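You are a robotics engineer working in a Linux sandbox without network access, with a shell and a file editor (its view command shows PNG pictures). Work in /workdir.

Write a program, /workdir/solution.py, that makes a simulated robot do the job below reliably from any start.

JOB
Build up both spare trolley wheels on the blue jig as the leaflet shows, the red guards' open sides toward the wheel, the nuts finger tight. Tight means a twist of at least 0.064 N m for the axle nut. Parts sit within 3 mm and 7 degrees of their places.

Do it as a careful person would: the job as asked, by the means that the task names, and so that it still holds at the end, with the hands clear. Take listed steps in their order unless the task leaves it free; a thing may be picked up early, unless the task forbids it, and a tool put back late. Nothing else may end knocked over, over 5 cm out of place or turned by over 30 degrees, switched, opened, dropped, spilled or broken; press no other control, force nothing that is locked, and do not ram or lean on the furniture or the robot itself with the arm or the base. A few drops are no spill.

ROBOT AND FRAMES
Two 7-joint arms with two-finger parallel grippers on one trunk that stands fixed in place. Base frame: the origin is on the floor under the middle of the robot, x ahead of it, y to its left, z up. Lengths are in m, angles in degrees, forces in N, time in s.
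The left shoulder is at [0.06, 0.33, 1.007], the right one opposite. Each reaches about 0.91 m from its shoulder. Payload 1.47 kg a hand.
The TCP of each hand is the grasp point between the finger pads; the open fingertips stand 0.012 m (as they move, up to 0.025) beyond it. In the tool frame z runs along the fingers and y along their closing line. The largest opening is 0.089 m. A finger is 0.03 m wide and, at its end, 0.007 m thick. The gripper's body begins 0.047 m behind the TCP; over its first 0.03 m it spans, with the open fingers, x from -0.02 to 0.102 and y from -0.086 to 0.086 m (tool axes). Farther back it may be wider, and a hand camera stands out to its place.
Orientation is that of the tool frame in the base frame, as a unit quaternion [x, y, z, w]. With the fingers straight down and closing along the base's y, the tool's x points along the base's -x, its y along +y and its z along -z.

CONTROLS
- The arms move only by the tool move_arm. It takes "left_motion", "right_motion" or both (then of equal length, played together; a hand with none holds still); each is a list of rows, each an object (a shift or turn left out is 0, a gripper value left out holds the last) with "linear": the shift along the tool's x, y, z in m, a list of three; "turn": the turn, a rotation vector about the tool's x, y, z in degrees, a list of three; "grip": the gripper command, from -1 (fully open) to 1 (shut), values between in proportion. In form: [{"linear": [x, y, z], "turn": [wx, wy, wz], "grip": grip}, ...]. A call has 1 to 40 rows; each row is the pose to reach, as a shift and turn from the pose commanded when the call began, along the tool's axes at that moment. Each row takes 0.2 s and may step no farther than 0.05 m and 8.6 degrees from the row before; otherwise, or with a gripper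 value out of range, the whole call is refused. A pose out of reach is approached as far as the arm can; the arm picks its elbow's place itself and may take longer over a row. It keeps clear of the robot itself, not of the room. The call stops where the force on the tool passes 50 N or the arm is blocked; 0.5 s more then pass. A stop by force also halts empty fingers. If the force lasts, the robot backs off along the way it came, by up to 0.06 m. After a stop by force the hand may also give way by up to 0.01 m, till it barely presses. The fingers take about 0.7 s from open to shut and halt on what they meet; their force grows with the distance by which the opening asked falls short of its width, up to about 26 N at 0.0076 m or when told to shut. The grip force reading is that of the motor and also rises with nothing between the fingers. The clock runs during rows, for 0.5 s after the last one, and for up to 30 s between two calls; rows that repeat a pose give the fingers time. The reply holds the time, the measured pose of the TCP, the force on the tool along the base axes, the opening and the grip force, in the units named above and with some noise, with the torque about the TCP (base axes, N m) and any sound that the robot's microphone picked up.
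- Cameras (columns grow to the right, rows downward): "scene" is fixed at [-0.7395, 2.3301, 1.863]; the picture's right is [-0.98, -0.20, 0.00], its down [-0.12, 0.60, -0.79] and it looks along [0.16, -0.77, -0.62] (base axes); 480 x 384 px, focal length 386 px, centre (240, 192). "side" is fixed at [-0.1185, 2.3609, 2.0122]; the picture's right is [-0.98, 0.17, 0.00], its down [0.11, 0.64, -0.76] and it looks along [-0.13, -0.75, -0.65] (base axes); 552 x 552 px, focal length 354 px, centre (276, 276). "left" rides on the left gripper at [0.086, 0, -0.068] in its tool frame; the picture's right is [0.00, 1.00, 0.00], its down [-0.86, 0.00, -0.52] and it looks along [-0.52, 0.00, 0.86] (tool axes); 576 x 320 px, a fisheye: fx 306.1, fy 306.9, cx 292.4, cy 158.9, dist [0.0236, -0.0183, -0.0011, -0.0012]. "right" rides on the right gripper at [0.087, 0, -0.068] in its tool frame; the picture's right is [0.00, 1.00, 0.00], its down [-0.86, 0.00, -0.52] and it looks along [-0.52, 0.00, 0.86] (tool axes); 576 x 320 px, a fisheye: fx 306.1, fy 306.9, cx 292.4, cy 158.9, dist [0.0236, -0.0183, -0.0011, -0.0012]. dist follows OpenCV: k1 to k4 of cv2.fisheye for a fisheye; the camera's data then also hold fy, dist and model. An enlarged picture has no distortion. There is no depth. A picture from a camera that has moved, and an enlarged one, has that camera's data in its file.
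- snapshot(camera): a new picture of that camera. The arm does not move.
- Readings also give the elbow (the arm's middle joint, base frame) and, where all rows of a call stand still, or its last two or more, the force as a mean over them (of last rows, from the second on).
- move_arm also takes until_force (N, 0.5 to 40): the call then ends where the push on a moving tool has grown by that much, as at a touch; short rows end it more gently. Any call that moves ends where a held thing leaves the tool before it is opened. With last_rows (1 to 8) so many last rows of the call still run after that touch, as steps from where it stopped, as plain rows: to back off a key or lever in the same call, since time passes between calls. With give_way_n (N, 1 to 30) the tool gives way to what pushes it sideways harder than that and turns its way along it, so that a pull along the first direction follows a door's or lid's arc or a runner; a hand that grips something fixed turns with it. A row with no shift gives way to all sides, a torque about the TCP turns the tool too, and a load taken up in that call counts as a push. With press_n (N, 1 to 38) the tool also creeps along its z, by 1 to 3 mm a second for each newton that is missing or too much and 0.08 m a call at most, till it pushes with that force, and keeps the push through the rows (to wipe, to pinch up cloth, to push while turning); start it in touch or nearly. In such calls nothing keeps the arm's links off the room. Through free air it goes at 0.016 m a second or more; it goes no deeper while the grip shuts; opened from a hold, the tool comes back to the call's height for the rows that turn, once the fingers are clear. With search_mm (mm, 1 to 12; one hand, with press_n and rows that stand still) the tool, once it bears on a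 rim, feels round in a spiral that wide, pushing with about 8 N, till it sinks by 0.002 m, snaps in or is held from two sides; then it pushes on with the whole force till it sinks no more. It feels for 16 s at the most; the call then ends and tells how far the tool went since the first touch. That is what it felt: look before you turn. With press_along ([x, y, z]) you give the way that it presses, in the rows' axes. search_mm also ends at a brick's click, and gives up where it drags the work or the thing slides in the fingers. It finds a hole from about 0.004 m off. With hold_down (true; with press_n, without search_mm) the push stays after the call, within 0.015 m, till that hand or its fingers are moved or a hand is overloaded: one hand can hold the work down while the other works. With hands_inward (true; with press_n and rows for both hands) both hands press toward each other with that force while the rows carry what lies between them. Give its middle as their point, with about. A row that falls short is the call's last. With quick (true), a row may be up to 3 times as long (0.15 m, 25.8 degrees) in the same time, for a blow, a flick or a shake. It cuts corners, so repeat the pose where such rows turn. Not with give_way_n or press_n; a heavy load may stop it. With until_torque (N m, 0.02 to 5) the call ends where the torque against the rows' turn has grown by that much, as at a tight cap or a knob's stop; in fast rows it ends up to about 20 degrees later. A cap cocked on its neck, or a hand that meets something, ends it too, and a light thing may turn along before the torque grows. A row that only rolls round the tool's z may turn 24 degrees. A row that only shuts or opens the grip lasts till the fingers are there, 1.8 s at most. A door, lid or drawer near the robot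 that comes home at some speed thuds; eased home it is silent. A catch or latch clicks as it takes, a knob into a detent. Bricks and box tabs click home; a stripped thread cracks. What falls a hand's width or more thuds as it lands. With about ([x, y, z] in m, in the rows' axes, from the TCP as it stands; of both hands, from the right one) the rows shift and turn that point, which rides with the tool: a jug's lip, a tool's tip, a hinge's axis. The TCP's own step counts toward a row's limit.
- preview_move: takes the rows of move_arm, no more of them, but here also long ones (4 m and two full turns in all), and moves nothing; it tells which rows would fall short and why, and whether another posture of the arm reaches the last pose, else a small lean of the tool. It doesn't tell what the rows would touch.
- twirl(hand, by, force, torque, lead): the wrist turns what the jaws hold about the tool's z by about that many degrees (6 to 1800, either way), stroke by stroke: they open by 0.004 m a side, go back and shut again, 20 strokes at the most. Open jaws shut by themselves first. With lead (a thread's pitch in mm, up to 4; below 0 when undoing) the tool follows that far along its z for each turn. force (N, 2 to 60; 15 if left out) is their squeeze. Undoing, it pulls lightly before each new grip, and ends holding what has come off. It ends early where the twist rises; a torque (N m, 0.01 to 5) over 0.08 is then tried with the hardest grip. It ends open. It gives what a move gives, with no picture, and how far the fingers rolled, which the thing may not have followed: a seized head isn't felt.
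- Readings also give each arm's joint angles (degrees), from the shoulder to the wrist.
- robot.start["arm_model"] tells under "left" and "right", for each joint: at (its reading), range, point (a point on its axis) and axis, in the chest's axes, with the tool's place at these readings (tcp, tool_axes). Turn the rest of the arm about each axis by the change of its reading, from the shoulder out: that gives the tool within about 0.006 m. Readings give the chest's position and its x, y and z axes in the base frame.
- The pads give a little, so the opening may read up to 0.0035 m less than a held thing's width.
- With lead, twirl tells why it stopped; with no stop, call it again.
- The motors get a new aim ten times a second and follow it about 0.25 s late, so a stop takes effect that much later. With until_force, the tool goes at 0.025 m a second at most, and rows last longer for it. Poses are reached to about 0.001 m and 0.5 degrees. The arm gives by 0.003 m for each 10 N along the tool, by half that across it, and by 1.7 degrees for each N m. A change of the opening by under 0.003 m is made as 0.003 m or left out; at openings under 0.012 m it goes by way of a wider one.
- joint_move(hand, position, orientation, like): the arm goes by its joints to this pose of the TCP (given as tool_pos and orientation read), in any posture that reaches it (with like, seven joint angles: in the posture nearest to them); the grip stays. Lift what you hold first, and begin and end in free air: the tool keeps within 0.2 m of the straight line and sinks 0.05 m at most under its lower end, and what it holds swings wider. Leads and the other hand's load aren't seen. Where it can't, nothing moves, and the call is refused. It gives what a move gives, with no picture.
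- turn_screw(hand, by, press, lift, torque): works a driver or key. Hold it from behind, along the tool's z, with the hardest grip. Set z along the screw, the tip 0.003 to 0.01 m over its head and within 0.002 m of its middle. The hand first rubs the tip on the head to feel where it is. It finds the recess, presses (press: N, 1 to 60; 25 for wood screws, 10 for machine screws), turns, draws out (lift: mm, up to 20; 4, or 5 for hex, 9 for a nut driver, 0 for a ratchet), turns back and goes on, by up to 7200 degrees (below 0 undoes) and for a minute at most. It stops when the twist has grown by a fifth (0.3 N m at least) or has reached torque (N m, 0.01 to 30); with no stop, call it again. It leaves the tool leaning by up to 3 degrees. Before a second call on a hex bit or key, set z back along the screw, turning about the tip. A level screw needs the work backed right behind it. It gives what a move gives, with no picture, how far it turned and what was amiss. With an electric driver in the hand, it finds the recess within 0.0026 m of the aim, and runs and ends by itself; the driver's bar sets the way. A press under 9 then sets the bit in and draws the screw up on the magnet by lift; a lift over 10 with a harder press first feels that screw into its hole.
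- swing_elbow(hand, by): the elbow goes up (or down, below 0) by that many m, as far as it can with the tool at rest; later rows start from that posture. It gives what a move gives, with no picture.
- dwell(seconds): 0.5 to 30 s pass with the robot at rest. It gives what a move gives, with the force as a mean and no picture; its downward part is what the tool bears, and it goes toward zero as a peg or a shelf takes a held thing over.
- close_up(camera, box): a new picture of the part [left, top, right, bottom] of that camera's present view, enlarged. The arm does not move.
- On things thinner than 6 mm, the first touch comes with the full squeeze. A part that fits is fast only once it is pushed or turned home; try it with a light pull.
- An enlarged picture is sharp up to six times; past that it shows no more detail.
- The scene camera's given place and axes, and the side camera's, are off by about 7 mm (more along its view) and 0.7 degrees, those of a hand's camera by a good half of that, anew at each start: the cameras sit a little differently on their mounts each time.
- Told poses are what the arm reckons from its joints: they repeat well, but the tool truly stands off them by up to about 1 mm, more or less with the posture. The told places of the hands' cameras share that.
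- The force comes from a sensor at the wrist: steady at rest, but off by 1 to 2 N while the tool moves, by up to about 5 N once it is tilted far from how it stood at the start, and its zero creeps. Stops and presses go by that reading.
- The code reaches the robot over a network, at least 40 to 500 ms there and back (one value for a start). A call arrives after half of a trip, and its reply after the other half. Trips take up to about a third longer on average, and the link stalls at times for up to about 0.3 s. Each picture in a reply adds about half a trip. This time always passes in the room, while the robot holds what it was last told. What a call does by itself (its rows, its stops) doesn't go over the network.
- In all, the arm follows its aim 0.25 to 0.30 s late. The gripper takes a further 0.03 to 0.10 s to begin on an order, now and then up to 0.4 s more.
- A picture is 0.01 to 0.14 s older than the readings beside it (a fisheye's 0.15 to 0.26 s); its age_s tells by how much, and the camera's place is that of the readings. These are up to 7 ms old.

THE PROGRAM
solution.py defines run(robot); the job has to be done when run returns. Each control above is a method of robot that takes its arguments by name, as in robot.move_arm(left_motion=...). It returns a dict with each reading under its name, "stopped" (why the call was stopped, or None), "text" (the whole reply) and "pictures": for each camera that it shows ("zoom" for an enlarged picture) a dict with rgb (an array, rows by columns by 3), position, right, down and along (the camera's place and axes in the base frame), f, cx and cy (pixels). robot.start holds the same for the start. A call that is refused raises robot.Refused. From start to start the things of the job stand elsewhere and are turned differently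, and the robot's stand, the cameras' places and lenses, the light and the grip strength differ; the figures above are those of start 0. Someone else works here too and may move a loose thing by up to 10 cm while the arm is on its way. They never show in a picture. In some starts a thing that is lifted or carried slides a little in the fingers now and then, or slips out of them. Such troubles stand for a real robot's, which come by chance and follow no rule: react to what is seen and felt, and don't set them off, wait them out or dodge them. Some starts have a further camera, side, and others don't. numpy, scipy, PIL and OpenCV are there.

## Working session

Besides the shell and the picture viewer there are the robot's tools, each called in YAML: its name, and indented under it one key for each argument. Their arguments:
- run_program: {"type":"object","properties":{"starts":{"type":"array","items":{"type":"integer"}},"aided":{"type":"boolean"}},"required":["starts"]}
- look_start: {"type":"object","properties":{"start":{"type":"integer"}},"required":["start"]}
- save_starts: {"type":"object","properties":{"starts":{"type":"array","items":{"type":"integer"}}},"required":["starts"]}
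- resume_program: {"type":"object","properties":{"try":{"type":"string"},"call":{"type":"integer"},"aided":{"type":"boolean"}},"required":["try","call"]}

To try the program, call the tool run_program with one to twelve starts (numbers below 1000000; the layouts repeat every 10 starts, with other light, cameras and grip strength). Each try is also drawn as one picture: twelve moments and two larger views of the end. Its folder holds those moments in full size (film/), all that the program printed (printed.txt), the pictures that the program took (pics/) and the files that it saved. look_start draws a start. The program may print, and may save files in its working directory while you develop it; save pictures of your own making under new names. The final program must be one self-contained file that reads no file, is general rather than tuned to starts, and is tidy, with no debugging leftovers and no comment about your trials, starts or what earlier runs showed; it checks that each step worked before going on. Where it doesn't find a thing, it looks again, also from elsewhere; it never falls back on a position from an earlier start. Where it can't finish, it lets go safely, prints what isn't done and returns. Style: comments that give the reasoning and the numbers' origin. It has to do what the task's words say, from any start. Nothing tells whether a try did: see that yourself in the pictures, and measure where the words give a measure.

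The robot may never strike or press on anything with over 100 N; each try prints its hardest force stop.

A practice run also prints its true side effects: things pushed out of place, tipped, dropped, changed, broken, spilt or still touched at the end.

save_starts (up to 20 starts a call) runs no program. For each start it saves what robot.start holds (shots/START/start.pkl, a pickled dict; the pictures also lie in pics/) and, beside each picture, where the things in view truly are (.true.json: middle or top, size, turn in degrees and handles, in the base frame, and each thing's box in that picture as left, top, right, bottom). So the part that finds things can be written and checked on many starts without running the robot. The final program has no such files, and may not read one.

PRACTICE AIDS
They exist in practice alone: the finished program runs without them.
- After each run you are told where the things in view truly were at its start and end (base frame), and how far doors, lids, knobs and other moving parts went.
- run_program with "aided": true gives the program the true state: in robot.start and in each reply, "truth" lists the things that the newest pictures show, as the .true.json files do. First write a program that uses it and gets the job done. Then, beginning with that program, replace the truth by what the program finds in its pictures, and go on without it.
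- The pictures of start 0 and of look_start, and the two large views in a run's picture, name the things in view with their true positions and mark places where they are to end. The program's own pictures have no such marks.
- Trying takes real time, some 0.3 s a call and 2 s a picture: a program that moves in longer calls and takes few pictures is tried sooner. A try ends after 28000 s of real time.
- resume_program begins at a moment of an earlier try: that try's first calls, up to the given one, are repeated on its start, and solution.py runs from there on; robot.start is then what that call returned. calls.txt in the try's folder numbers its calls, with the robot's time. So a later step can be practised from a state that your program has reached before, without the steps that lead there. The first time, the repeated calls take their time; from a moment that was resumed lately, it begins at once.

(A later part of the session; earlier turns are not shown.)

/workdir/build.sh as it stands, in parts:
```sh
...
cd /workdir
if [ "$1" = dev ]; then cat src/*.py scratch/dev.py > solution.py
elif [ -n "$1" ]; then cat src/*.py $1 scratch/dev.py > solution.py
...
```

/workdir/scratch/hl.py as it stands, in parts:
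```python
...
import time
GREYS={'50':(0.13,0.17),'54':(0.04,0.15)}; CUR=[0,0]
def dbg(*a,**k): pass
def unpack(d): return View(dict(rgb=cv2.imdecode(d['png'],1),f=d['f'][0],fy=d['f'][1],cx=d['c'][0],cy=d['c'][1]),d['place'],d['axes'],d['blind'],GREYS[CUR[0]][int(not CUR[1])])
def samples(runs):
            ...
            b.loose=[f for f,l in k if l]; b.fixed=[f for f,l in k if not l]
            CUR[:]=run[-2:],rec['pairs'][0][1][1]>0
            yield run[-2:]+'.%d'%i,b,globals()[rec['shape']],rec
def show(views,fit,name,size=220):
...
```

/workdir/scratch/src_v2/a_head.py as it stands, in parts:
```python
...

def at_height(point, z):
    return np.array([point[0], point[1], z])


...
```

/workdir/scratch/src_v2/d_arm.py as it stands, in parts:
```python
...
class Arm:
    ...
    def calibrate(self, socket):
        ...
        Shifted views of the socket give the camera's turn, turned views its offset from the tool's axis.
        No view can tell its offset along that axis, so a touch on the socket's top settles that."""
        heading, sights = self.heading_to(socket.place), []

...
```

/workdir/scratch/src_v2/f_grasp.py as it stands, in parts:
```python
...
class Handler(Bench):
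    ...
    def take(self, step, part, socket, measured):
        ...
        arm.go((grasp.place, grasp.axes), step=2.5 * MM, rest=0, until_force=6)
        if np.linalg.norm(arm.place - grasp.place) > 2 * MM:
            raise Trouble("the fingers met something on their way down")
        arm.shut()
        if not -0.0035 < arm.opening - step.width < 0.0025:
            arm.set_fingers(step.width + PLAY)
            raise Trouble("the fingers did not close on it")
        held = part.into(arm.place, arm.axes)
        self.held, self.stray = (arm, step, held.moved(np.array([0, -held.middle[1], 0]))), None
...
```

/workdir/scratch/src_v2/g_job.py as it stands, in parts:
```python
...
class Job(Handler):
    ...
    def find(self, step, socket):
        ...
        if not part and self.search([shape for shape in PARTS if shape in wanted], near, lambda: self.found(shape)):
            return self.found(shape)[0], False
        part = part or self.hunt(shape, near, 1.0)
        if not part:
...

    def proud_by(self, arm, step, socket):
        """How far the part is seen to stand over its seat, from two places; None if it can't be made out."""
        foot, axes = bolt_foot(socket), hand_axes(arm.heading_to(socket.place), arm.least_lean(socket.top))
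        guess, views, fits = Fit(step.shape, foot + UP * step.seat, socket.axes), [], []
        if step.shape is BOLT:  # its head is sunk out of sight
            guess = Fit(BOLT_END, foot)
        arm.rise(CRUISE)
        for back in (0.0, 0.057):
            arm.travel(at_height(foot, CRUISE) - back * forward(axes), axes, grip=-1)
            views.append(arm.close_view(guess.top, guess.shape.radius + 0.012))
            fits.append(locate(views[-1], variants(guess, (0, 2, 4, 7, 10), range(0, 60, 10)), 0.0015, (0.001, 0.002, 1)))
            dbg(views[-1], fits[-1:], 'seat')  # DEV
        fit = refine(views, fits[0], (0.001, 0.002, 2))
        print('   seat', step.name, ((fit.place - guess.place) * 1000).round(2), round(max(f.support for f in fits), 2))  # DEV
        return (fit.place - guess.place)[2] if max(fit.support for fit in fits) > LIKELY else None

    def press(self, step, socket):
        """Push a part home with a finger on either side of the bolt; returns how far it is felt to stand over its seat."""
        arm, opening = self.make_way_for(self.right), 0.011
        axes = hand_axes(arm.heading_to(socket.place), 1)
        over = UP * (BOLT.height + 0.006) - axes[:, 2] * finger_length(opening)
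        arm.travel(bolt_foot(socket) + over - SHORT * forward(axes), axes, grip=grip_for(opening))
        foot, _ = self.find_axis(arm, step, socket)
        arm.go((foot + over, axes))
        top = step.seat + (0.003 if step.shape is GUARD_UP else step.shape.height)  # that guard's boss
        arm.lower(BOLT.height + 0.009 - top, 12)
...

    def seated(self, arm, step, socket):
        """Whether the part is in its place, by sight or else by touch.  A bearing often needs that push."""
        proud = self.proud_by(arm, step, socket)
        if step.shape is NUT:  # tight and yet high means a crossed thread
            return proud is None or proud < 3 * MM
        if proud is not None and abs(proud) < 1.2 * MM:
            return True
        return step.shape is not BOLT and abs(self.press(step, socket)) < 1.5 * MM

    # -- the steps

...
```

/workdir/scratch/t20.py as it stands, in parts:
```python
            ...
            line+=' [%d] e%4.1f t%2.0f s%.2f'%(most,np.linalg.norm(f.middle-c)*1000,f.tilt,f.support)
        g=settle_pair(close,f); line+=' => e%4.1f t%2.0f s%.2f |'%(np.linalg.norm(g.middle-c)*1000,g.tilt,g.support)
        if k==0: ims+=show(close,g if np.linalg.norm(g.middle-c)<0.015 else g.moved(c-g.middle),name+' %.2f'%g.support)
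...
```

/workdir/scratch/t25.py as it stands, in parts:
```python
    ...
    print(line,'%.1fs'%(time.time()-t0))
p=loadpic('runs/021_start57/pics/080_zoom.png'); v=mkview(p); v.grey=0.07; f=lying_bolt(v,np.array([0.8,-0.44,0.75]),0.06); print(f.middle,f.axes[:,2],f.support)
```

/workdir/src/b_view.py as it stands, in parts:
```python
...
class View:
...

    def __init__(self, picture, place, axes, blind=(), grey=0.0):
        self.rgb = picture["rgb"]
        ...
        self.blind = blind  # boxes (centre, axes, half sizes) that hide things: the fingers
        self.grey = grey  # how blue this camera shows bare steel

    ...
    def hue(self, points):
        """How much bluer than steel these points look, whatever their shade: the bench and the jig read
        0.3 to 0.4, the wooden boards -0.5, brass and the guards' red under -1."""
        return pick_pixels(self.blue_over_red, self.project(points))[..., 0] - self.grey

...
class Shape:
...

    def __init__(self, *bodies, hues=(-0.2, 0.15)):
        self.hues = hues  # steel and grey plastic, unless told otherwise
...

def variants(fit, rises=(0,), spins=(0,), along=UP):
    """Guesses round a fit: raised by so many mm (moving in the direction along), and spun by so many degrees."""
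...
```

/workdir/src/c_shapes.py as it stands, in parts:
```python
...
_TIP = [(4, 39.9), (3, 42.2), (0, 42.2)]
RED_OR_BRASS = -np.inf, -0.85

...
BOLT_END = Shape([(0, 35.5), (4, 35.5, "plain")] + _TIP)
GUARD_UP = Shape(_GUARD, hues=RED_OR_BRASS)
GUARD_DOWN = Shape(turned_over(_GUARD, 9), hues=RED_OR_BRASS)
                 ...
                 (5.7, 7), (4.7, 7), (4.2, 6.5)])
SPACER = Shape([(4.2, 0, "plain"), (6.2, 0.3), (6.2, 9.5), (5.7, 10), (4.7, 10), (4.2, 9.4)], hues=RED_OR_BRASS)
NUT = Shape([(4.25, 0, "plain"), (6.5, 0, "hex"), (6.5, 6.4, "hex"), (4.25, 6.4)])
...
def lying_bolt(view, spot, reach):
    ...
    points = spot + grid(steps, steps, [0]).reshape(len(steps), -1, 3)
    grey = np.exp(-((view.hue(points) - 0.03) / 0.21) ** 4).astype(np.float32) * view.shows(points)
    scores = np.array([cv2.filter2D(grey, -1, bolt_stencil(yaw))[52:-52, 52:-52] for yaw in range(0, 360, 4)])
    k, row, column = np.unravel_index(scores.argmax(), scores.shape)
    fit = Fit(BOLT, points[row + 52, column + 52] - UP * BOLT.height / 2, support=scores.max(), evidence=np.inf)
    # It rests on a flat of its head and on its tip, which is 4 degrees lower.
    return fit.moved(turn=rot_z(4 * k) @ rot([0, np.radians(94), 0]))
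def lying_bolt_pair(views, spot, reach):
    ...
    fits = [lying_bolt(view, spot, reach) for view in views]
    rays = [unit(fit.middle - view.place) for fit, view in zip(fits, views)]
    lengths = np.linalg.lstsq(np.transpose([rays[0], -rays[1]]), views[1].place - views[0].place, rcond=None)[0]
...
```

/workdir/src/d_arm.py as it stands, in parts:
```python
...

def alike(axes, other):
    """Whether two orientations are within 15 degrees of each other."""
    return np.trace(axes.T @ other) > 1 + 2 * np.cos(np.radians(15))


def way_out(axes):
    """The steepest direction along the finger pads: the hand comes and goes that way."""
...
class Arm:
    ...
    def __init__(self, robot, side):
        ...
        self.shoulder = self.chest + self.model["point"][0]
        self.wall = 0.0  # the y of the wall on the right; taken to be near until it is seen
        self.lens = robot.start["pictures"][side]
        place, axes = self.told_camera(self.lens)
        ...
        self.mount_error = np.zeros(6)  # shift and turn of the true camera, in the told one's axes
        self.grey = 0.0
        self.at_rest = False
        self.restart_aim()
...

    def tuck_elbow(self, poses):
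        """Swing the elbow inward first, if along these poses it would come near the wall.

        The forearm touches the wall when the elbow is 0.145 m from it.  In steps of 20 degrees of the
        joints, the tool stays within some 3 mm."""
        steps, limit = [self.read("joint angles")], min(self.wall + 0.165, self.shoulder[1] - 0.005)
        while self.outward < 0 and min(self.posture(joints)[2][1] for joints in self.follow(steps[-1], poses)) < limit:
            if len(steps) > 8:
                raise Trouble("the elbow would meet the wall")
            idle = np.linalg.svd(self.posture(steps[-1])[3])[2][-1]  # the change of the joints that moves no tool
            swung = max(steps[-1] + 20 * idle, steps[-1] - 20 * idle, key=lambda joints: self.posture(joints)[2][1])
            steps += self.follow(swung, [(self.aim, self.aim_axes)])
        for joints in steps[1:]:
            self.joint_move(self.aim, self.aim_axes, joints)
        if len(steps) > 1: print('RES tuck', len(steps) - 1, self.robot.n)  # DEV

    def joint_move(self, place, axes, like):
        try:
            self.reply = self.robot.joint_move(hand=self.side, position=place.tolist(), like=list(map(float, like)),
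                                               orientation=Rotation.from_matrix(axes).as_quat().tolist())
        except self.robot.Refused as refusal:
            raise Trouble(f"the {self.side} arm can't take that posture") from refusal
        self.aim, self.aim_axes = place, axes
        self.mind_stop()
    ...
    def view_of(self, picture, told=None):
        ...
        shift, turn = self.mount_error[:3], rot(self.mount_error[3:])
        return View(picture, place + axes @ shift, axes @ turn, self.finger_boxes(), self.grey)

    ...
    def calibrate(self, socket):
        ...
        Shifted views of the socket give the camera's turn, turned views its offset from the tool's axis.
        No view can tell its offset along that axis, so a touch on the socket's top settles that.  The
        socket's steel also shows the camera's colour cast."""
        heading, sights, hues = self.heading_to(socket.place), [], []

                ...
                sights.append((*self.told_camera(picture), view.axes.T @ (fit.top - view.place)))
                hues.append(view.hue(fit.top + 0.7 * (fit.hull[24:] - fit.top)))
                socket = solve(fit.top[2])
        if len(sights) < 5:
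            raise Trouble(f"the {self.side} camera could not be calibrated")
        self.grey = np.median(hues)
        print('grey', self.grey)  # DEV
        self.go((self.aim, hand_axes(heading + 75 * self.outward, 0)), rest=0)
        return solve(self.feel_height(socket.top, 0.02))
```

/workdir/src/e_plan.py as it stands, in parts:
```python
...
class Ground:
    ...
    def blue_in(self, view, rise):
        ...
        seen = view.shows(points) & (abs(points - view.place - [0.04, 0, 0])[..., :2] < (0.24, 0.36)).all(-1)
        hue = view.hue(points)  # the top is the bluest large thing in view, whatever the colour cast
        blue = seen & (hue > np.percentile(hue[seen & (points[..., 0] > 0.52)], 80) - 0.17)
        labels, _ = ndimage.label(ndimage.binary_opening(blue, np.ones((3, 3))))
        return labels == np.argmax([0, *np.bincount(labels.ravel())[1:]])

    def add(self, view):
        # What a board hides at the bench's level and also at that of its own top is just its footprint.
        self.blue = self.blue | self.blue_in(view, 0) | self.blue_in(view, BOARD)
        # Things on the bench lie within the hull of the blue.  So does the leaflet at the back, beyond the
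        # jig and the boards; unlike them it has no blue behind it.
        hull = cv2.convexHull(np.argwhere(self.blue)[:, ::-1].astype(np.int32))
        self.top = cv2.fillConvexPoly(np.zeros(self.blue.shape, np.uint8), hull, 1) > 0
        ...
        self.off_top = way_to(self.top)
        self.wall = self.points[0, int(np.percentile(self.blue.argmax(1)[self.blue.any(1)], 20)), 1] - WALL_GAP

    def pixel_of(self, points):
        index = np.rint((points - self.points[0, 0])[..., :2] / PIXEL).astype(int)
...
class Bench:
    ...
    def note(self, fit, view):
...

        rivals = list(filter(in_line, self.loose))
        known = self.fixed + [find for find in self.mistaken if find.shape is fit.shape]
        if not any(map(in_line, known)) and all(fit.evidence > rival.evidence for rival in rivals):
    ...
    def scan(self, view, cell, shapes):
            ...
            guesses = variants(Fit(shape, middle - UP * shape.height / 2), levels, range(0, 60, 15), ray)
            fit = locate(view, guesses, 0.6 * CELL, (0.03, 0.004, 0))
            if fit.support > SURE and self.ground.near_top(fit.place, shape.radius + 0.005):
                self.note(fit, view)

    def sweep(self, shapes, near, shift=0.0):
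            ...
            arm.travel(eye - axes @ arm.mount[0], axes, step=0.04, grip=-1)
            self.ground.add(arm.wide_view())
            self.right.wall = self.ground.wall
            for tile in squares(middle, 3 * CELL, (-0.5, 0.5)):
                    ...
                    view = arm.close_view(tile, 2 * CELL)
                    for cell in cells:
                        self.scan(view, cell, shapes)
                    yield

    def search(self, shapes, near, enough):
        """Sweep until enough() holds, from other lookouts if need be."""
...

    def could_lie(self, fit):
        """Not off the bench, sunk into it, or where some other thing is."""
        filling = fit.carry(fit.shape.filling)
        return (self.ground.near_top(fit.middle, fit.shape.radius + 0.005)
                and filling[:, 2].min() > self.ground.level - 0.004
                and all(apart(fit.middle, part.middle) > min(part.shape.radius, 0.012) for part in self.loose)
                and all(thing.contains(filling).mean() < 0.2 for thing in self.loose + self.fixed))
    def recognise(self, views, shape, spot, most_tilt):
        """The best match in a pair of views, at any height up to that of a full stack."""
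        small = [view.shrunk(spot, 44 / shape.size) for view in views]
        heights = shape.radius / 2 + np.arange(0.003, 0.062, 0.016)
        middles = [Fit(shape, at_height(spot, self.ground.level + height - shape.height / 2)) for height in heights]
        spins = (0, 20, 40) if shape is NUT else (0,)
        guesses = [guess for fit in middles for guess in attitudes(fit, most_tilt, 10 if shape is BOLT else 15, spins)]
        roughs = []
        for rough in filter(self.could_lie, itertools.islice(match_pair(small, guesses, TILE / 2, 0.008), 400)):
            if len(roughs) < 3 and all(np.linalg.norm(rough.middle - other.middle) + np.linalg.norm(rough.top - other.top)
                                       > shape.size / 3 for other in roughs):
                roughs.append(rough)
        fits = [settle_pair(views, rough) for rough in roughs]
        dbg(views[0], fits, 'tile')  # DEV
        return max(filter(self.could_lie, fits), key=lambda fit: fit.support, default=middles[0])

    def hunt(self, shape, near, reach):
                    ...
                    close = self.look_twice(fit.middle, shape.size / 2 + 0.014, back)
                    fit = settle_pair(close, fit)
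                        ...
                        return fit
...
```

View /workdir/scratch/a.png

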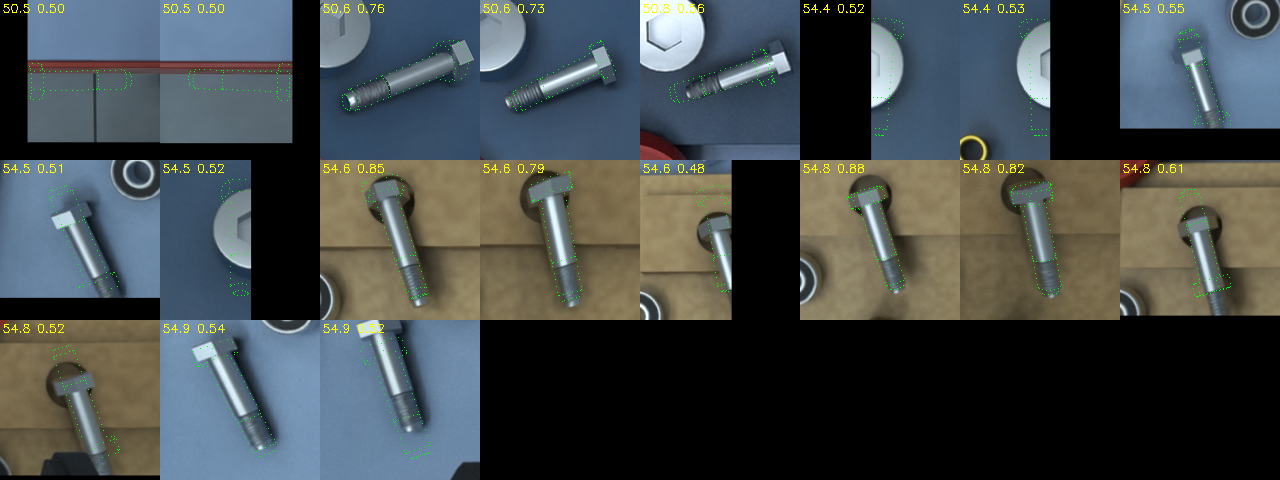

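```bash
cd /workdir; python3 - <<'E'
def sub(path, a, b):
    s=open(path).read(); assert s.count(a)==1,(path,a); open(path,'w').write(s.replace(a,b))
p='src/c_shapes.py'
sub(p,"grey = np.exp(-((view.hue(points) - 0.03) / 0.21) ** 4).astype(np.float32) * view.shows(points)",
"grey = np.where(view.shows(points), np.interp(view.hue(points), [-0.65, -0.45, -0.19, -0.06], [0, 1, 1, 0]), 0.5)")
sub(p,"cv2.filter2D(grey, -1,","cv2.filter2D(np.float32(grey), -1,")
sub(p,"RED_OR_BRASS = -np.inf, -0.85","RED_OR_BRASS = -np.inf, -1.1")
p='src/b_view.py'
sub(p,"blind=(), grey=0.0)","blind=(), blue=0.0)")
sub(p,"self.grey = grey  # how blue this camera shows bare steel","self.blue = blue  # how blue this camera shows the bench")
sub(p,'''How much bluer than steel these points look, whatever their shade: the bench and the jig read
        0.3 to 0.4, the wooden boards -0.5, brass and the guards' red under -1."""''','''How much bluer than the bench these points look, whatever their shade: steel reads -0.2 to -0.4,
        the wooden boards -0.8, brass and the guards' red under -1.2."""''')
sub(p,"- self.grey","- self.blue")
sub(p,"hues=(-0.2, 0.15)","hues=(-0.55, -0.12)")
p='src/d_arm.py'
sub(p,"        self.grey = 0.0\n","        self.blue = 0.0\n")
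sub(p,"self.finger_boxes(), self.grey)","self.finger_boxes(), self.blue)")
sub(p,'''settles that.  The
        socket's steel also shows the camera's colour cast."""
        heading, sights, hues = self.heading_to(socket.place), [], []''','''settles that."""
        heading, sights = self.heading_to(socket.place), []''')
sub(p,"                hues.append(view.hue(fit.top + 0.7 * (fit.hull[24:] - fit.top)))\n","")
sub(p,"""        self.grey = np.median(hues)
        print('grey', self.grey)  # DEV
""","")
s=open('scratch/dev.py').read().replace('.grey','.blue'); open('scratch/dev.py','w').write(s)
E
cat > scratch/t27.py <<'E'
exec(open('/workdir/scratch/hl.py').read())
for run in ['022_start50','022_start54','021_start57','021_start56']:
    out=[]
    for f in sorted(glob.glob(f'runs/{run}/pics/*_left.png')+glob.glob(f'runs/{run}/pics/*_right.png'))[2:11]:
        v=mkview(loadpic(f)); g=Ground()
        if v.place[2]<1.05: continue
        b=g.blue_in(v,0); h=v.hue(g.points[b]); out.append('%s %.2f(%.2f..%.2f)'%(f[-9:-4].strip('_'),np.median(h),*np.percentile(h,[10,90])))
    print(run,*out)
E
python3 scratch/t27.py
```

```text
022_start50 right 0.42(0.39..0.49) right 0.42(0.38..0.50) right 0.43(0.40..0.47) right 0.42(0.39..0.49) right 0.43(0.39..0.47) left 0.42(0.38..0.58) left 0.42(0.39..0.53)
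022_start54 right 0.42(0.38..0.53) right 0.41(0.38..0.47) right 0.42(0.39..0.46) right 0.41(0.38..0.51) right 0.42(0.38..0.46) left 0.31(0.28..0.34) left 0.31(0.29..0.34)
021_start57 right 0.33(0.29..0.42) right 0.33(0.29..0.39) right 0.33(0.29..0.37) right 0.33(0.30..0.40) right 0.33(0.30..0.37) left 0.36(0.33..0.49) left 0.37(0.34..0.39)
021_start56 right 0.35(0.32..0.40) right 0.35(0.32..0.42) right 0.36(0.33..0.39) right 0.35(0.33..0.40) right 0.36(0.33..0.39) left 0.27(0.23..0.41) left 0.26(0.23..0.36)
```

```bash
cd /workdir; python3 - <<'E'
def sub(path, a, b):
    s=open(path).read(); assert s.count(a)==1,(path,a); open(path,'w').write(s.replace(a,b))
p='src/e_plan.py'
sub(p,'''    def add(self, view):
        # What a board hides at the bench's level and also at that of its own top is just its footprint.
        self.blue = self.blue | self.blue_in(view, 0) | self.blue_in(view, BOARD)
''','''    def add(self, view):
        """Enter a wide picture; returns the hue of the bare top in it."""
        # What a board hides at the bench's level and also at that of its own top is just its footprint.
        bare = self.blue_in(view, 0)
        self.blue = self.blue | bare | self.blue_in(view, BOARD)
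''')
sub(p,'''20)), 1] - WALL_GAP
''','''20)), 1] - WALL_GAP
        return np.median(view.hue(self.points[bare]))
''')
sub(p,"            self.ground.add(arm.wide_view())\n","            arm.blue += self.ground.add(arm.wide_view())\n")
s=open('scratch/hl.py').read()
s=s.replace("GREYS[CUR[0]][int(not CUR[1])]","d['blue']").replace("GREYS={'50':(0.13,0.17),'54':(0.04,0.15)}; CUR=[0,0]","BLUES={'50':(0.42,0.42),'54':(0.31,0.42)}")
s=s.replace("            CUR[:]=run[-2:],rec['pairs'][0][1][1]>0\n","""            for _,spot,vs in rec['pairs']:
                for d in vs: d.setdefault('blue',BLUES.get(run[-2:],(0,0))[int(spot[1]<=0)])
""")
open('scratch/hl.py','w').write(s)
s=open('scratch/t25.py').read().replace("v.grey=0.07","v.blue=0.33"); open('scratch/t25.py','w').write(s)
E
python3 scratch/t25.py
```

```text
50.0 BOLT       [-1.2 -0.6  0. ] d-2 s0.82 | [-0.5 -0.2  0.6] d2 s0.85 | [-1.8 -0.8 -0.1] d-2 s0.80 | [-1.8 -0.2  0.6] d-2 s0.83 | 2.9s
50.1 BOLT       [-0.5 -1.4  0.8] d0 s0.83 | [-0.5 -0.4  0.3] d0 s0.87 | [-0.9 -1.5  1.5] d0 s0.85 | [-1.3 -1.4  0.3] d0 s0.83 | 2.6s
50.2 NUT       0.29 0.29 0.9s
50.3 SPACER    0.32 0.31 0.9s
50.4 BEARING   0.40 0.31 0.9s
50.5 BEARING   0.39 0.69 0.9s
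50.6 GUARD_UP  0.27 0.22 0.9s
50.7 GUARD_DOWN0.40 0.39 0.9s
50.8 WHEEL     0.65 0.43 0.9s
54.0 BOLT       [ 2.8 16.3 50.8] d-31 s0.00 | [0.  1.2 0.9] d-3 s0.44 | [0.9 1.7 1.6] d1 s0.83 | [1.3 2.2 0.9] d-3 s0.51 | 2.6s
54.1 BOLT       [ 1.6  1.2 -1. ] d4 s0.72 | [-0.   0.5 -1.4] d4 s0.81 | [-4.7 -0.   4.8] d4 s0.00 | [ 1.   0.7 -0.7] d4 s0.79 | 2.6s
54.2 NUT       0.22 0.21 0.9s
54.3 NUT       0.28 0.34 0.9s
54.4 SPACER    0.34 0.34 1.0s
54.5 BEARING   0.60 0.59 1.0s
54.6 BEARING   0.75 0.70 0.9s
54.7 BEARING   0.29 0.29 0.9s
54.8 GUARD_UP  0.76 0.72 1.0s
54.9 GUARD_DOWN0.53 0.70 1.0s
54.10 WHEEL     0.38 0.37 0.9s
[ 0.79   -0.4775  0.75  ] [ 0.4373033  -0.89660463 -0.06975647] 0.8115626
```

```bash
cd /workdir; cat > scratch/t28.py <<'E'
exec(open('/workdir/scratch/hl.py').read())
for name,b,shape,rec in samples(['022_start50','022_start54']):
    if shape is not BOLT: continue
    c=np.array(rec['truth']['centre'])
    for k in range(4):
        _,spot,vs=rec['pairs'][k]; line='%s y%.3f'%(name,spot[1])
        for v in map(unpack,vs):
            f=lying_bolt(v,c+[0,0,0.003],0.004); a=f.axes[:,2]; s=np.cross(a,UP)
            band=v.hue(f.middle+a*np.linspace(-.018,.018,7)[:,None]); fl=v.hue(f.middle+s*np.array([-.015,-.008,.008,.015])[:,None])
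            line+=' | %s %s'%(band.round(2),fl.round(2))
        print(line)
E
python3 scratch/t28.py
```

```text
50.0 y-0.125 | [-0.25 -0.25 -0.25 -0.25 -0.24 -0.23 -0.21] [0.01 0.02 0.01 0.02] | [-0.32 -0.28 -0.31 -0.31 -0.32 -0.21 -0.2 ] [-0.01 -0.01 -0.01 -0.01]
50.0 y-0.112 | [-0.31 -0.34 -0.31 -0.29 -0.3  -0.21 -0.2 ] [-0.01 -0.02 -0.02 -0.01] | [-0.24 -0.25 -0.24 -0.24 -0.25 -0.23 -0.24] [0.02 0.01 0.02 0.02]
50.0 y-0.077 | [-0.24 -0.25 -0.24 -0.25 -0.24 -0.24 -0.18] [0.02 0.03 0.03 0.04] | [-0.24 -0.28 -0.27 -0.26 -0.27 -0.21 -0.2 ] [ 0.  0.  0. -0.]
50.0 y-0.112 | [-0.27 -0.31 -0.31 -0.3  -0.29 -0.21 -0.21] [-0.01 -0.    0.   -0.01] | [-0.24 -0.23 -0.25 -0.25 -0.25 -0.23 -0.23] [0.02 0.02 0.02 0.02]
50.1 y0.019 | [-0.41 -0.4  -0.4  -0.41 -0.41 -0.23 -0.21] [0.03 0.02 0.01 0.04] | [-0.24 -0.25 -0.25 -0.25 -0.25 -0.22 -0.22] [0.1  0.11 0.11 0.14]
50.1 y0.002 | [-0.24 -0.24 -0.24 -0.25 -0.26 -0.22 -0.22] [0.1  0.07 0.08 0.08] | [-0.35 -0.34 -0.35 -0.34 -0.33 -0.23 -0.23] [ 0.01 -0.01 -0.01  0.02]
50.1 y0.013 | [-0.29 -0.33 -0.33 -0.35 -0.35 -0.21 -0.22] [0.04 0.02 0.04 0.07] | [-0.24 -0.25 -0.25 -0.25 -0.25 -0.24 -0.25] [0.09 0.07 0.09 0.12]
50.1 y0.002 | [-0.25 -0.24 -0.24 -0.24 -0.24 -0.23 -0.22] [0.09 0.08 0.14 0.14] | [-0.25 -0.34 -0.34 -0.34 -0.34 -0.21 -0.21] [0.06 0.05 0.09 0.1 ]
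54.0 y0.018 | [-0.22 -0.17 -0.18 -0.18 -0.18 -0.08 -0.07] [0.1  0.08 0.09 0.08] | [-0.17 -0.17 -0.16 -0.15 -0.14 -0.11 -0.11] [0.1  0.1  0.09 0.09]
54.0 y0.014 | [-0.17 -0.16 -0.16 -0.14 -0.13 -0.11 -0.11] [0.1  0.1  0.09 0.09] | [-0.18 -0.15 -0.17 -0.18 -0.17 -0.09 -0.06] [0.09 0.09 0.08 0.09]
54.0 y-0.008 | [-0.29 -0.28 -0.29 -0.29 -0.3  -0.19 -0.2 ] [-0.02 -0.01 -0.01 -0.01] | [-0.29 -0.3  -0.3  -0.29 -0.28 -0.19 -0.2 ] [-0.01 -0.02 -0.03 -0.02]
54.0 y0.014 | [-0.18 -0.2  -0.2  -0.17 -0.15 -0.09 -0.09] [0.1  0.11 0.08 0.09] | [-0.18 -0.17 -0.18 -0.18 -0.19 -0.09 -0.09] [0.1  0.09 0.09 0.1 ]
54.1 y-0.381 | [-0.28 -0.31 -0.3  -0.29 -0.28 -0.22 -0.22] [-0.78 -0.73 -0.71 -0.73] | [-0.26 -0.28 -0.27 -0.26 -0.25 -0.22 -0.22] [-0.84 -0.82 -0.78 -0.78]
54.1 y-0.385 | [-0.24 -0.28 -0.28 -0.28 -0.27 -0.22 -0.21] [-0.84 -0.82 -0.79 -0.78] | [-0.28 -0.29 -0.29 -0.29 -0.29 -0.2  -0.22] [-0.78 -0.75 -0.72 -0.73]
54.1 y-0.358 | [-0.25 -0.26 -0.28 -0.28 -0.27 -0.21 -0.22] [-0.82 -0.81 -0.87 -0.84] | [-0.24 -0.28 -0.28 -0.29 -0.29 -0.21 -0.21] [-0.85 -0.87 -0.94 -0.81]
54.1 y-0.385 | [-0.25 -0.28 -0.29 -0.29 -0.29 -0.21 -0.21] [-0.85 -0.87 -0.84 -0.79] | [-0.27 -0.27 -0.27 -0.27 -0.27 -0.21 -0.21] [-0.81 -0.78 -0.94 -0.76]
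```

```bash
cd /workdir; python3 - <<'E'
def sub(path, a, b):
    s=open(path).read(); assert s.count(a)==1,(path,a); open(path,'w').write(s.replace(a,b))
p='src/c_shapes.py'
sub(p,"""    grey = np.where(view.shows(points), np.interp(view.hue(points), [-0.65, -0.45, -0.19, -0.06], [0, 1, 1, 0]), 0.5)
""","""    hue = view.hue(points)
    hue -= np.maximum(ndimage.grey_closing(hue, 24), 0)  # the jig, and the bench in the shade, are bluer
    grey = np.where(view.shows(points), np.interp(hue, [-0.65, -0.45, -0.19, -0.06], [0, 1, 1, 0]), 0.5)
""")
p='src/b_view.py'
sub(p,"hues=(-0.55, -0.12)","hues=(-0.55, -0.11)")
p='src/e_plan.py'
sub(p,'''                    for cell in cells:
                        self.scan(view, cell, shapes)
''','''                    for cell in cells:
                        self.scan(view, cell, shapes)
                    if BOLT in shapes:
                        self.note(lying_bolt(view, tile, 1.5 * CELL), view)
''')
sub(p,'''            fit = locate(view, guesses, 0.6 * CELL, (0.03, 0.004, 0))
            if fit.support > SURE and self.ground.near_top(fit.place, shape.radius + 0.005):
                self.note(fit, view)
''','''            self.note(locate(view, guesses, 0.6 * CELL, (0.03, 0.004, 0)), view)
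''')
sub(p,'''        rivals = list(filter(in_line, self.loose))
''','''        if fit.support < SURE or not self.ground.near_top(fit.middle, fit.shape.radius + 0.005):
            return
        rivals = list(filter(in_line, self.loose))
''')
sub(p,'''        small = [view.shrunk(spot, 44 / shape.size) for view in views]
''','''        if shape is BOLT and most_tilt:
            return lying_bolt_pair(views, spot, TILE / 2 + 0.01)
        small = [view.shrunk(spot, 44 / shape.size) for view in views]
''')
sub(p,"attitudes(fit, most_tilt, 10 if shape is BOLT else 15, spins)","attitudes(fit, most_tilt, 15, spins)")
sub(p,'''        for rough in filter(self.could_lie, itertools.islice(match_pair(small, guesses, TILE / 2, 0.008), 400)):
            if len(roughs) < 3 and all(np.linalg.norm(rough.middle - other.middle) + np.linalg.norm(rough.top - other.top)
                                       > shape.size / 3 for other in roughs):
                roughs.append(rough)
''','''        for rough in itertools.islice(match_pair(small, guesses, TILE / 2, 0.008), 1500):
            gaps = [np.linalg.norm(rough.middle - other.middle) + np.linalg.norm(rough.top - other.top) for other in roughs]
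            if len(roughs) < 3 and min(gaps, default=1) > shape.size / 3 and self.could_lie(rough, views):
                roughs.append(rough)
''')
sub(p,"        return max(filter(self.could_lie, fits), key=lambda fit: fit.support, default=middles[0])",
"        return max((fit for fit in fits if self.could_lie(fit, views)), key=lambda fit: fit.support, default=middles[0])")
sub(p,'''    def could_lie(self, fit):
        """Not off the bench, sunk into it, or where some other thing is."""
        filling = fit.carry(fit.shape.filling)
        return (self.ground.near_top(fit.middle, fit.shape.radius + 0.005)
''','''    def could_lie(self, fit, views):
        """Of the right colour, and not off the bench, sunk into it, or where some other thing is."""
        filling = fit.carry(fit.shape.filling)
        return (all(map(fit.has_its_colour, views)) and self.ground.near_top(fit.middle, fit.shape.radius + 0.005)
''')
sub(p,'''                    fit = settle_pair(close, fit)
''','''                    lying = shape is BOLT and most_tilt
                    fit = lying_bolt_pair(close, fit.middle, 0.012) if lying else settle_pair(close, fit)
''')
sub(p,"fit.support > SURE and self.could_lie(fit):","fit.support > SURE and self.could_lie(fit, close):")
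s=open('scratch/t20.py').read()
s=s.replace("g=settle_pair(close,f);","g=lying_bolt_pair(close,f.middle,0.012) if shape is BOLT else settle_pair(close,f); h=close[0].hue(g.carry(shape.filling)); line+=' col%.2f'%np.mean((h>shape.hues[0])&(h<shape.hues[1]));")
open('scratch/t20.py','w').write(s)
E
(python3 scratch/t20.py a.png 022_start50 > scratch/o1.txt &  python3 scratch/t20.py b.png 022_start54 > scratch/o2.txt; wait); cat scratch/o1.txt scratch/o2.txt
```

```text
50.0 BOLT       tilt  94: [0] e22.3 t10 s0.29 [90] e 1.8 t94 s0.81 col0.83 => e 0.6 t94 s0.85 | [0] e14.0 t18 s0.24 [90] e 2.2 t94 s0.78 col0.74 => e 1.7 t94 s0.83 | 7s
50.1 BOLT       tilt  94: [0] e17.0 t18 s0.19 [90] e 2.0 t94 s0.73 col0.79 => e 1.1 t94 s0.72 | [0] e29.8 t19 s0.22 [90] e 2.4 t94 s0.74 col0.63 => e 2.5 t94 s0.66 | 9s
50.2 NUT        tilt  90: [0] e26.0 t 0 s0.00 [90] e 1.2 t90 s0.76 col0.50 => e 1.1 t90 s0.83 | [0] e 1.6 t17 s0.31 [90] e 1.1 t90 s0.75 col0.48 => e 1.0 t90 s0.86 | 46s
50.3 SPACER     tilt  90: [0] e 9.0 t21 s0.25 [90] e 1.0 t90 s0.54 col0.98 => e 0.2 t90 s0.61 | [0] e 1.4 t15 s0.25 [90] e 1.1 t91 s0.56 col0.90 => e 0.6 t91 s0.59 | 23s
50.4 BEARING    tilt  52: [0] e 2.7 t17 s0.42 [90] e 0.9 t52 s0.67 col0.84 => e 0.7 t52 s0.68 | [0] e 3.6 t19 s0.38 [90] e 0.5 t52 s0.68 col0.79 => e 1.2 t52 s0.68 | 55s
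50.5 BEARING    tilt   0: [0] e 1.0 t 1 s0.61 [90] e74.4 t95 s0.70 col0.00 => e74.4 t95 s0.70 | [0] e 1.0 t 1 s0.68 [90] e82.5 t83 s0.77 col0.00 => e82.5 t83 s0.77 | 45s
50.6 GUARD_UP   tilt  19: [0] e 0.7 t20 s0.87 [90] e 0.7 t20 s0.87 col0.15 => e 0.8 t20 s0.84 | [0] e24.6 t 0 s0.00 [90] e28.9 t108 s0.13 col0.22 => e19.4 t120 s0.22 | 50s
50.7 GUARD_DOWN tilt 166: [0] e 1.7 t14 s0.79 [90] e 1.7 t14 s0.79 col0.99 => e 1.5 t14 s0.88 | [0] e 1.0 t14 s0.79 [90] e 0.9 t15 s0.73 col0.99 => e 1.5 t15 s0.83 | 41s
50.8 WHEEL      tilt  15: [0] e 1.7 t16 s0.71 [90] e 1.7 t16 s0.69 col1.00 => e 1.8 t16 s0.66 | [0] e 1.6 t16 s0.71 [90] e 1.6 t16 s0.71 col1.00 => e 1.9 t16 s0.69 | 114s
54.0 BOLT       tilt  94: [0] e15.4 t 0 s0.00 [90] e 1.4 t94 s0.81 col0.48 => e 1.3 t94 s0.85 | [0] e20.6 t22 s0.12 [90] e 1.7 t94 s0.83 col0.52 => e 2.4 t94 s0.83 | 5s
54.1 BOLT       tilt  90: [0] e17.9 t14 s0.23 [90] e 1.5 t94 s0.77 col0.90 => e 1.1 t94 s0.79 | [0] e16.1 t16 s0.15 [90] e 1.5 t94 s0.73 col0.91 => e 1.0 t94 s0.78 | 7s
54.2 NUT        tilt  90: [0] e 3.6 t14 s0.26 [90] e 1.4 t93 s0.68 col0.52 => e 1.8 t90 s0.74 | [0] e 3.6 t14 s0.26 [90] e 1.1 t89 s0.68 col0.48 => e 1.2 t90 s0.66 | 40s
54.3 NUT        tilt   0: [0] e 1.3 t 2 s0.76 [90] e 1.3 t 2 s0.76 col0.80 => e 1.4 t 4 s0.62 | [0] e 1.9 t 1 s0.76 [90] e 1.9 t 1 s0.76 col0.73 => e 1.9 t 3 s0.78 | 46s
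54.4 SPACER     tilt   0: [0] e 1.4 t 1 s0.59 [90] e 1.4 t 1 s0.59 col0.34 => e 1.3 t 0 s0.85 | [0] e 1.2 t 1 s0.70 [90] e 1.1 t 1 s0.69 col0.49 => e 1.2 t 0 s0.78 | 30s
54.5 BEARING    tilt 180: [0] e 1.5 t 2 s0.63 [90] e 1.6 t 2 s0.60 col0.93 => e 1.7 t 1 s0.76 | [0] e 1.6 t 4 s0.59 [90] e 1.6 t 4 s0.59 col0.88 => e 1.6 t 1 s0.72 | 74s
54.6 BEARING    tilt   0: [0] e 1.5 t 5 s0.54 [90] e 1.5 t 5 s0.54 col0.93 => e 1.6 t 0 s0.74 | [0] e 1.9 t 1 s0.59 [90] e 1.9 t 1 s0.59 col0.89 => e 2.5 t 2 s0.69 | 74s
54.7 BEARING    tilt   0: [0] e 1.9 t 5 s0.59 [90] e 1.9 t 5 s0.59 col0.93 => e 1.6 t 0 s0.78 | [0] e 1.9 t 1 s0.61 [90] e 1.9 t 2 s0.61 col0.91 => e 1.9 t 1 s0.74 | 75s
54.8 GUARD_UP   tilt  15: [0] e 1.0 t15 s0.77 [90] e 1.0 t15 s0.77 col1.00 => e 1.2 t15 s0.77 | [0] e 0.5 t16 s0.80 [90] e 0.5 t16 s0.80 col1.00 => e 1.0 t16 s0.79 | 65s
54.9 GUARD_DOWN tilt 159: [0] e31.9 t 0 s0.00 [90] e31.9 t 0 s0.00 col0.08 => e31.9 t 0 s0.00 | [0] e19.6 t 0 s0.00 [90] e19.6 t 0 s0.00 col0.02 => e 5.2 t18 s0.20 | 10s
54.10 WHEEL      tilt  15: [0] e 1.2 t14 s0.67 [90] e 1.2 t14 s0.67 col1.00 => e 1.2 t14 s0.65 | [0] e 1.5 t15 s0.66 [90] e 1.5 t15 s0.67 col1.00 => e 1.7 t14 s0.66 | 70s
```

```bash
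cd /workdir; python3 - <<'E'
def sub(path, a, b):
    s=open(path).read(); assert s.count(a)>=1,(path,a); open(path,'w').write(s.replace(a,b))
p='src/c_shapes.py'
sub(p,"RED_OR_BRASS = -np.inf, -1.1\n","RED, BRASS = (-np.inf, -0.6), (-np.inf, -1.0)\n")
sub(p,"(4.2, 9.4)], hues=RED_OR_BRASS","(4.2, 9.4)], hues=BRASS")
sub(p,"hues=RED_OR_BRASS","hues=RED")
sub(p,"""support=scores.max(), evidence=np.inf)""","""evidence=np.inf)
    fit.support = scores.max() - 0.1  # a bolt scores some 0.8, and the rim of a large grey thing up to 0.5""")
sub('src/b_view.py',"the wooden boards -0.8, brass and the guards' red under -1.2","the wooden boards -0.8, the guards' red -1 and brass less still")
sub('src/e_plan.py',"and self.ground.near_top(fit.middle, fit.shape.radius + 0.005)\n                and filling","and self.ground.near_top(fit.middle, 0.004)\n                and filling")
E
cat > scratch/t29.py <<'E'
exec(open('/workdir/scratch/hl.py').read())
ims=[]
for run,bl in [('021_start57',(.36,.33)),('021_start56',(.27,.35)),('022_start50',(.42,.42)),('022_start54',(.31,.42))]:
    out=[]
    for f in zooms(run)[:75]:
        p=loadpic(f); v=mkview(p)
        if v.place[2]<1.08: continue
        v.blue=bl[int(v.place[1]<0.1)]
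        tile=v.on_level(np.array(v.rgb.shape[1::-1])/2.0,0.755)
        fit=lying_bolt(v,tile,0.06); out.append('%.2f'%fit.support)
        if fit.support>0.33: ims+=show([v],fit,run[-2:]+' %.2f'%fit.support,160)
    print(run,*out)
sheet(ims,8,'a.png')
E
python3 scratch/t29.py
```

```text
021_start57 0.25 0.19 -0.05 0.20 0.31 0.30 0.26 0.21 0.25 0.21 0.31 0.71 0.06 0.31 0.36 0.31 0.26 0.21 0.25 0.21 0.25 0.23 0.09 0.31 0.15 0.39 0.25 -0.10 0.26 0.05 0.31 0.30 0.06 0.27 0.29 0.29
021_start56 -0.10 0.19 0.07 0.20 -0.07 -0.10 0.31 0.32 0.27 0.20 -0.10 0.31 0.10 -0.10 0.31 0.40 0.25 0.14 0.26 0.19 0.24 0.19 0.12 0.34 0.24 0.33 0.26 0.36 0.26 0.05 0.25 0.07 0.29 0.20 0.26 0.27 0.15 0.04 0.28 0.26
022_start50 -0.05 0.19 0.28 0.19 -0.03 -0.10 0.33 0.33 0.25 0.20 -0.10 0.31 0.03 -0.10 0.31 0.40 0.26 0.20 0.26 0.19 0.27 0.27 0.11 0.37 0.26 0.33 0.26 0.36 0.24 0.04 0.24 0.04 0.29 0.26 0.12 0.27 -0.03 -0.10 0.26 0.27
022_start54 0.09 0.19 -0.10 0.20 0.30 0.30 0.26 0.05 0.27 0.07 0.31 -0.10 0.15 0.30 0.38 0.33 0.25 0.20 0.25 0.19 0.24 0.22 0.24 0.31 0.25 0.39 0.22 0.38 0.25 0.15 0.32 0.30 0.27 0.26 0.29 0.31
```

View /workdir/scratch/a.png

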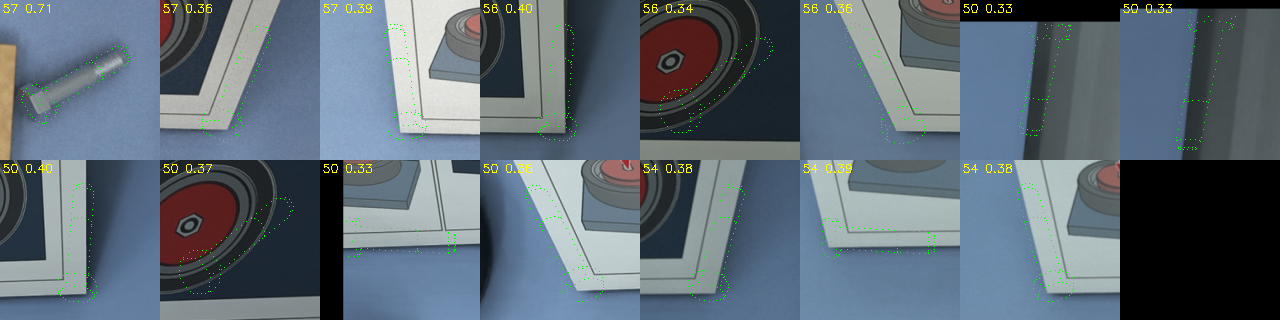

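```bash
cd /workdir; cat > scratch/ed.py <<'E'
def sub(path, a, b):
    path='/workdir/src/'+path if '/' not in path else path
    s=open(path).read(); assert s.count(a)==1,(path,s.count(a),a); open(path,'w').write(s.replace(a,b))
def between(path, a, b, new):
    """replace from the start of a up to (not including) b"""
    path='/workdir/src/'+path if '/' not in path else path
    s=open(path).read(); assert s.count(a)==1,(path,s.count(a),a); i=s.index(a); j=s.index(b,i+1) if b else len(s); open(path,'w').write(s[:i]+new+s[j:])
E
python3 - <<'E'
exec(open('/workdir/scratch/ed.py').read())
between('d_arm.py','    def tuck_elbow(self, poses):','    def joint_move(','''    def tuck_elbow(self, poses):
        """Swing the elbow first, if along these poses it would come near the wall.

        The forearm touches the wall when the elbow is 0.145 m from it.  In steps of 20 degrees of the
        joints, the tool stays within some 3 mm."""
        def room(joints):
            return min(self.posture(later)[2][1] for later in self.follow(joints, poses)) - self.wall

        steps = [self.read("joint angles")]
        while room(steps[-1]) < 0.16 and len(steps) < 8:
            idle = np.linalg.svd(self.posture(steps[-1])[3])[2][-1]  # the change of the joints that moves no tool
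            swung = max((next(self.follow(steps[-1] + swing * idle, [(self.aim, self.aim_axes)])) for swing in (-20, 20)),
                        key=room)
            if room(swung) < room(steps[-1]) + MM:
                break
            steps.append(swung)
        if room(steps[-1]) < 0.148:
            raise Trouble("the elbow would meet the wall")
        for joints in steps[1:]:
            self.joint_move(self.aim, self.aim_axes, joints)
        if len(steps) > 1: print('RES tuck', len(steps) - 1, self.robot.n)  # DEV

''')
sub('d_arm.py',"        self.wall = 0.0  # the y of the wall on the right; taken to be near until it is seen\n",
"        self.wall = self.shoulder[1] - 0.175  # the y of the wall on the right; taken to be near until it is seen\n")
sub('d_arm.py',"        if far:\n","        if far and self.side == \"right\":\n")
sub('b_view.py','''def variants(fit, rises''','''def crossing(views, points):
    """Where two views' lines of sight, each through its point, cross; and by how much they miss each other."""
    rays = [unit(point - view.place) for point, view in zip(points, views)]
    lengths = np.linalg.lstsq(np.transpose([rays[0], -rays[1]]), views[1].place - views[0].place, rcond=None)[0]
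    first, second = (view.place + ray * length for view, ray, length in zip(views, rays, lengths))
    return (first + second) / 2, np.linalg.norm(first - second)


def variants(fit, rises''')
between('c_shapes.py','    rays = [unit(fit.middle - view.place)',None,'''    place, miss = crossing(views, [fit.middle for fit in fits])
    # Across the bolt they cross 1.5 mm over its axis; along it they follow its head's upper flat, 7 mm over.
    over = 0.0015 + 0.0055 * (fits[0].axes[:, 2] @ unit(views[1].place - views[0].place)) ** 2
    fit = fits[0].moved(place - UP * over - fits[0].middle)
    fit.support = min(fit.support for fit in fits) * (miss < 0.004 and alike(fits[0].axes, fits[1].axes))
    return fit
''')
between('d_arm.py','def alike(axes, other):','def way_out','')
sub('a_head.py','def at_height(point, z):','''def alike(axes, other):
    """Whether two orientations are within 15 degrees of each other."""
    return np.trace(axes.T @ other) > 1 + 2 * np.cos(np.radians(15))


def at_height(point, z):''')
between('g_job.py','    def proud_by(self','    def press(','''    def proud_by(self, arm, step, socket):
        """How far the part is seen to stand over its seat, from two places; None if it can't be made out.

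        Such heights are off by a millimetre or so, but alike for the bolt's tip, which serves as a gauge."""
        foot, axes = bolt_foot(socket), hand_axes(arm.heading_to(socket.place), arm.least_lean(socket.top))
        part, gauge = Fit(step.shape, foot + UP * step.seat, socket.axes), Fit(BOLT_END, foot)
        if step.shape is BOLT:  # its head is sunk out of sight
            part, gauge = gauge, socket
        arm.rise(CRUISE)
        views = []
        for back in (0.0, 0.057):
            arm.travel(at_height(foot, CRUISE) - back * forward(axes), axes, grip=-1)
            views.append(arm.close_view(foot + UP * 0.025, max(step.shape.radius + 0.014, 0.032)))

        def rise_of(guess, rises):
            fits = [locate(view, variants(guess, rises, range(0, 60, 10)), 0.002, (0.002, 0.002, 1)) for view in views]
            place, miss = crossing(views, [fit.top for fit in fits])
            for view, fit in zip(views, fits): dbg(view, [fit], 'seat')  # DEV
            print('   seat', NAMES[guess.shape], ((place - guess.top) * 1000).round(2), round(miss * 1000, 2), [round(f.support, 2) for f in fits])  # DEV
            return (place - guess.top)[2] if min(fit.support for fit in fits) > LIKELY and miss < MM else None

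        rise = rise_of(part, (0, 2, 4, 7, 10))
        return rise if rise is None or step.shape is NUT else rise - (rise_of(gauge, (0,)) or 0.0)

''')
between('g_job.py','    def seated(self','    # -- the steps','''    def seated(self, arm, step, socket):
        """Whether the part is in its place, by sight or else by touch.  A bearing often needs that push."""
        proud = self.proud_by(arm, step, socket)
        if step.shape is NUT:  # tight and yet high means a crossed thread
            return proud is None or proud < 3 * MM
        if step.shape in (BOLT, SPACER):  # too narrow to press on; they are loose fits that stick high or not at all
            return proud is not None and abs(proud) < 2.5 * MM
        return proud is not None and abs(proud) < 0.9 * MM or abs(self.press(step, socket)) < 1.5 * MM

''')
sub('g_job.py','''            return self.found(shape)[0], False
''','''            part = self.found(shape)[0]
            if part.tilt < LYING:
                return part, False
            self.loose.remove(part)
            self.mistaken.append(part)
            self.stray = part.middle
            return self.find(step, socket)
''')
sub('f_grasp.py','''        if np.linalg.norm(arm.place - grasp.place) > 2 * MM:
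''','''        if np.linalg.norm(arm.place - grasp.place) > 2.5 * MM:
''')
sub('f_grasp.py','''            arm.set_fingers(step.width + PLAY)
            raise Trouble("the fingers did not close on it")''','''            arm.set_fingers(step.width + PLAY)
            self.mistaken.append(part)
            raise Trouble("the fingers did not close on it")''')
sub('e_plan.py','''        """Of the right colour, and not off the bench, sunk into it, or where some other thing is."""
        filling = fit.carry(fit.shape.filling)
''','''        """Of the right colour, and not off the bench, sunk into it, or where another thing or nothing was found."""
        filling = fit.carry(fit.shape.filling)
        failures = sum(find.shape is fit.shape and apart(find.middle, fit.middle) < 0.004 for find in self.mistaken)
''')
sub('e_plan.py',"                and filling[:, 2].min() > self.ground.level - 0.004\n","                and filling[:, 2].min() > self.ground.level - 0.004 and failures < 3\n")
E
./build.sh dev
```

```text
(no output)
```

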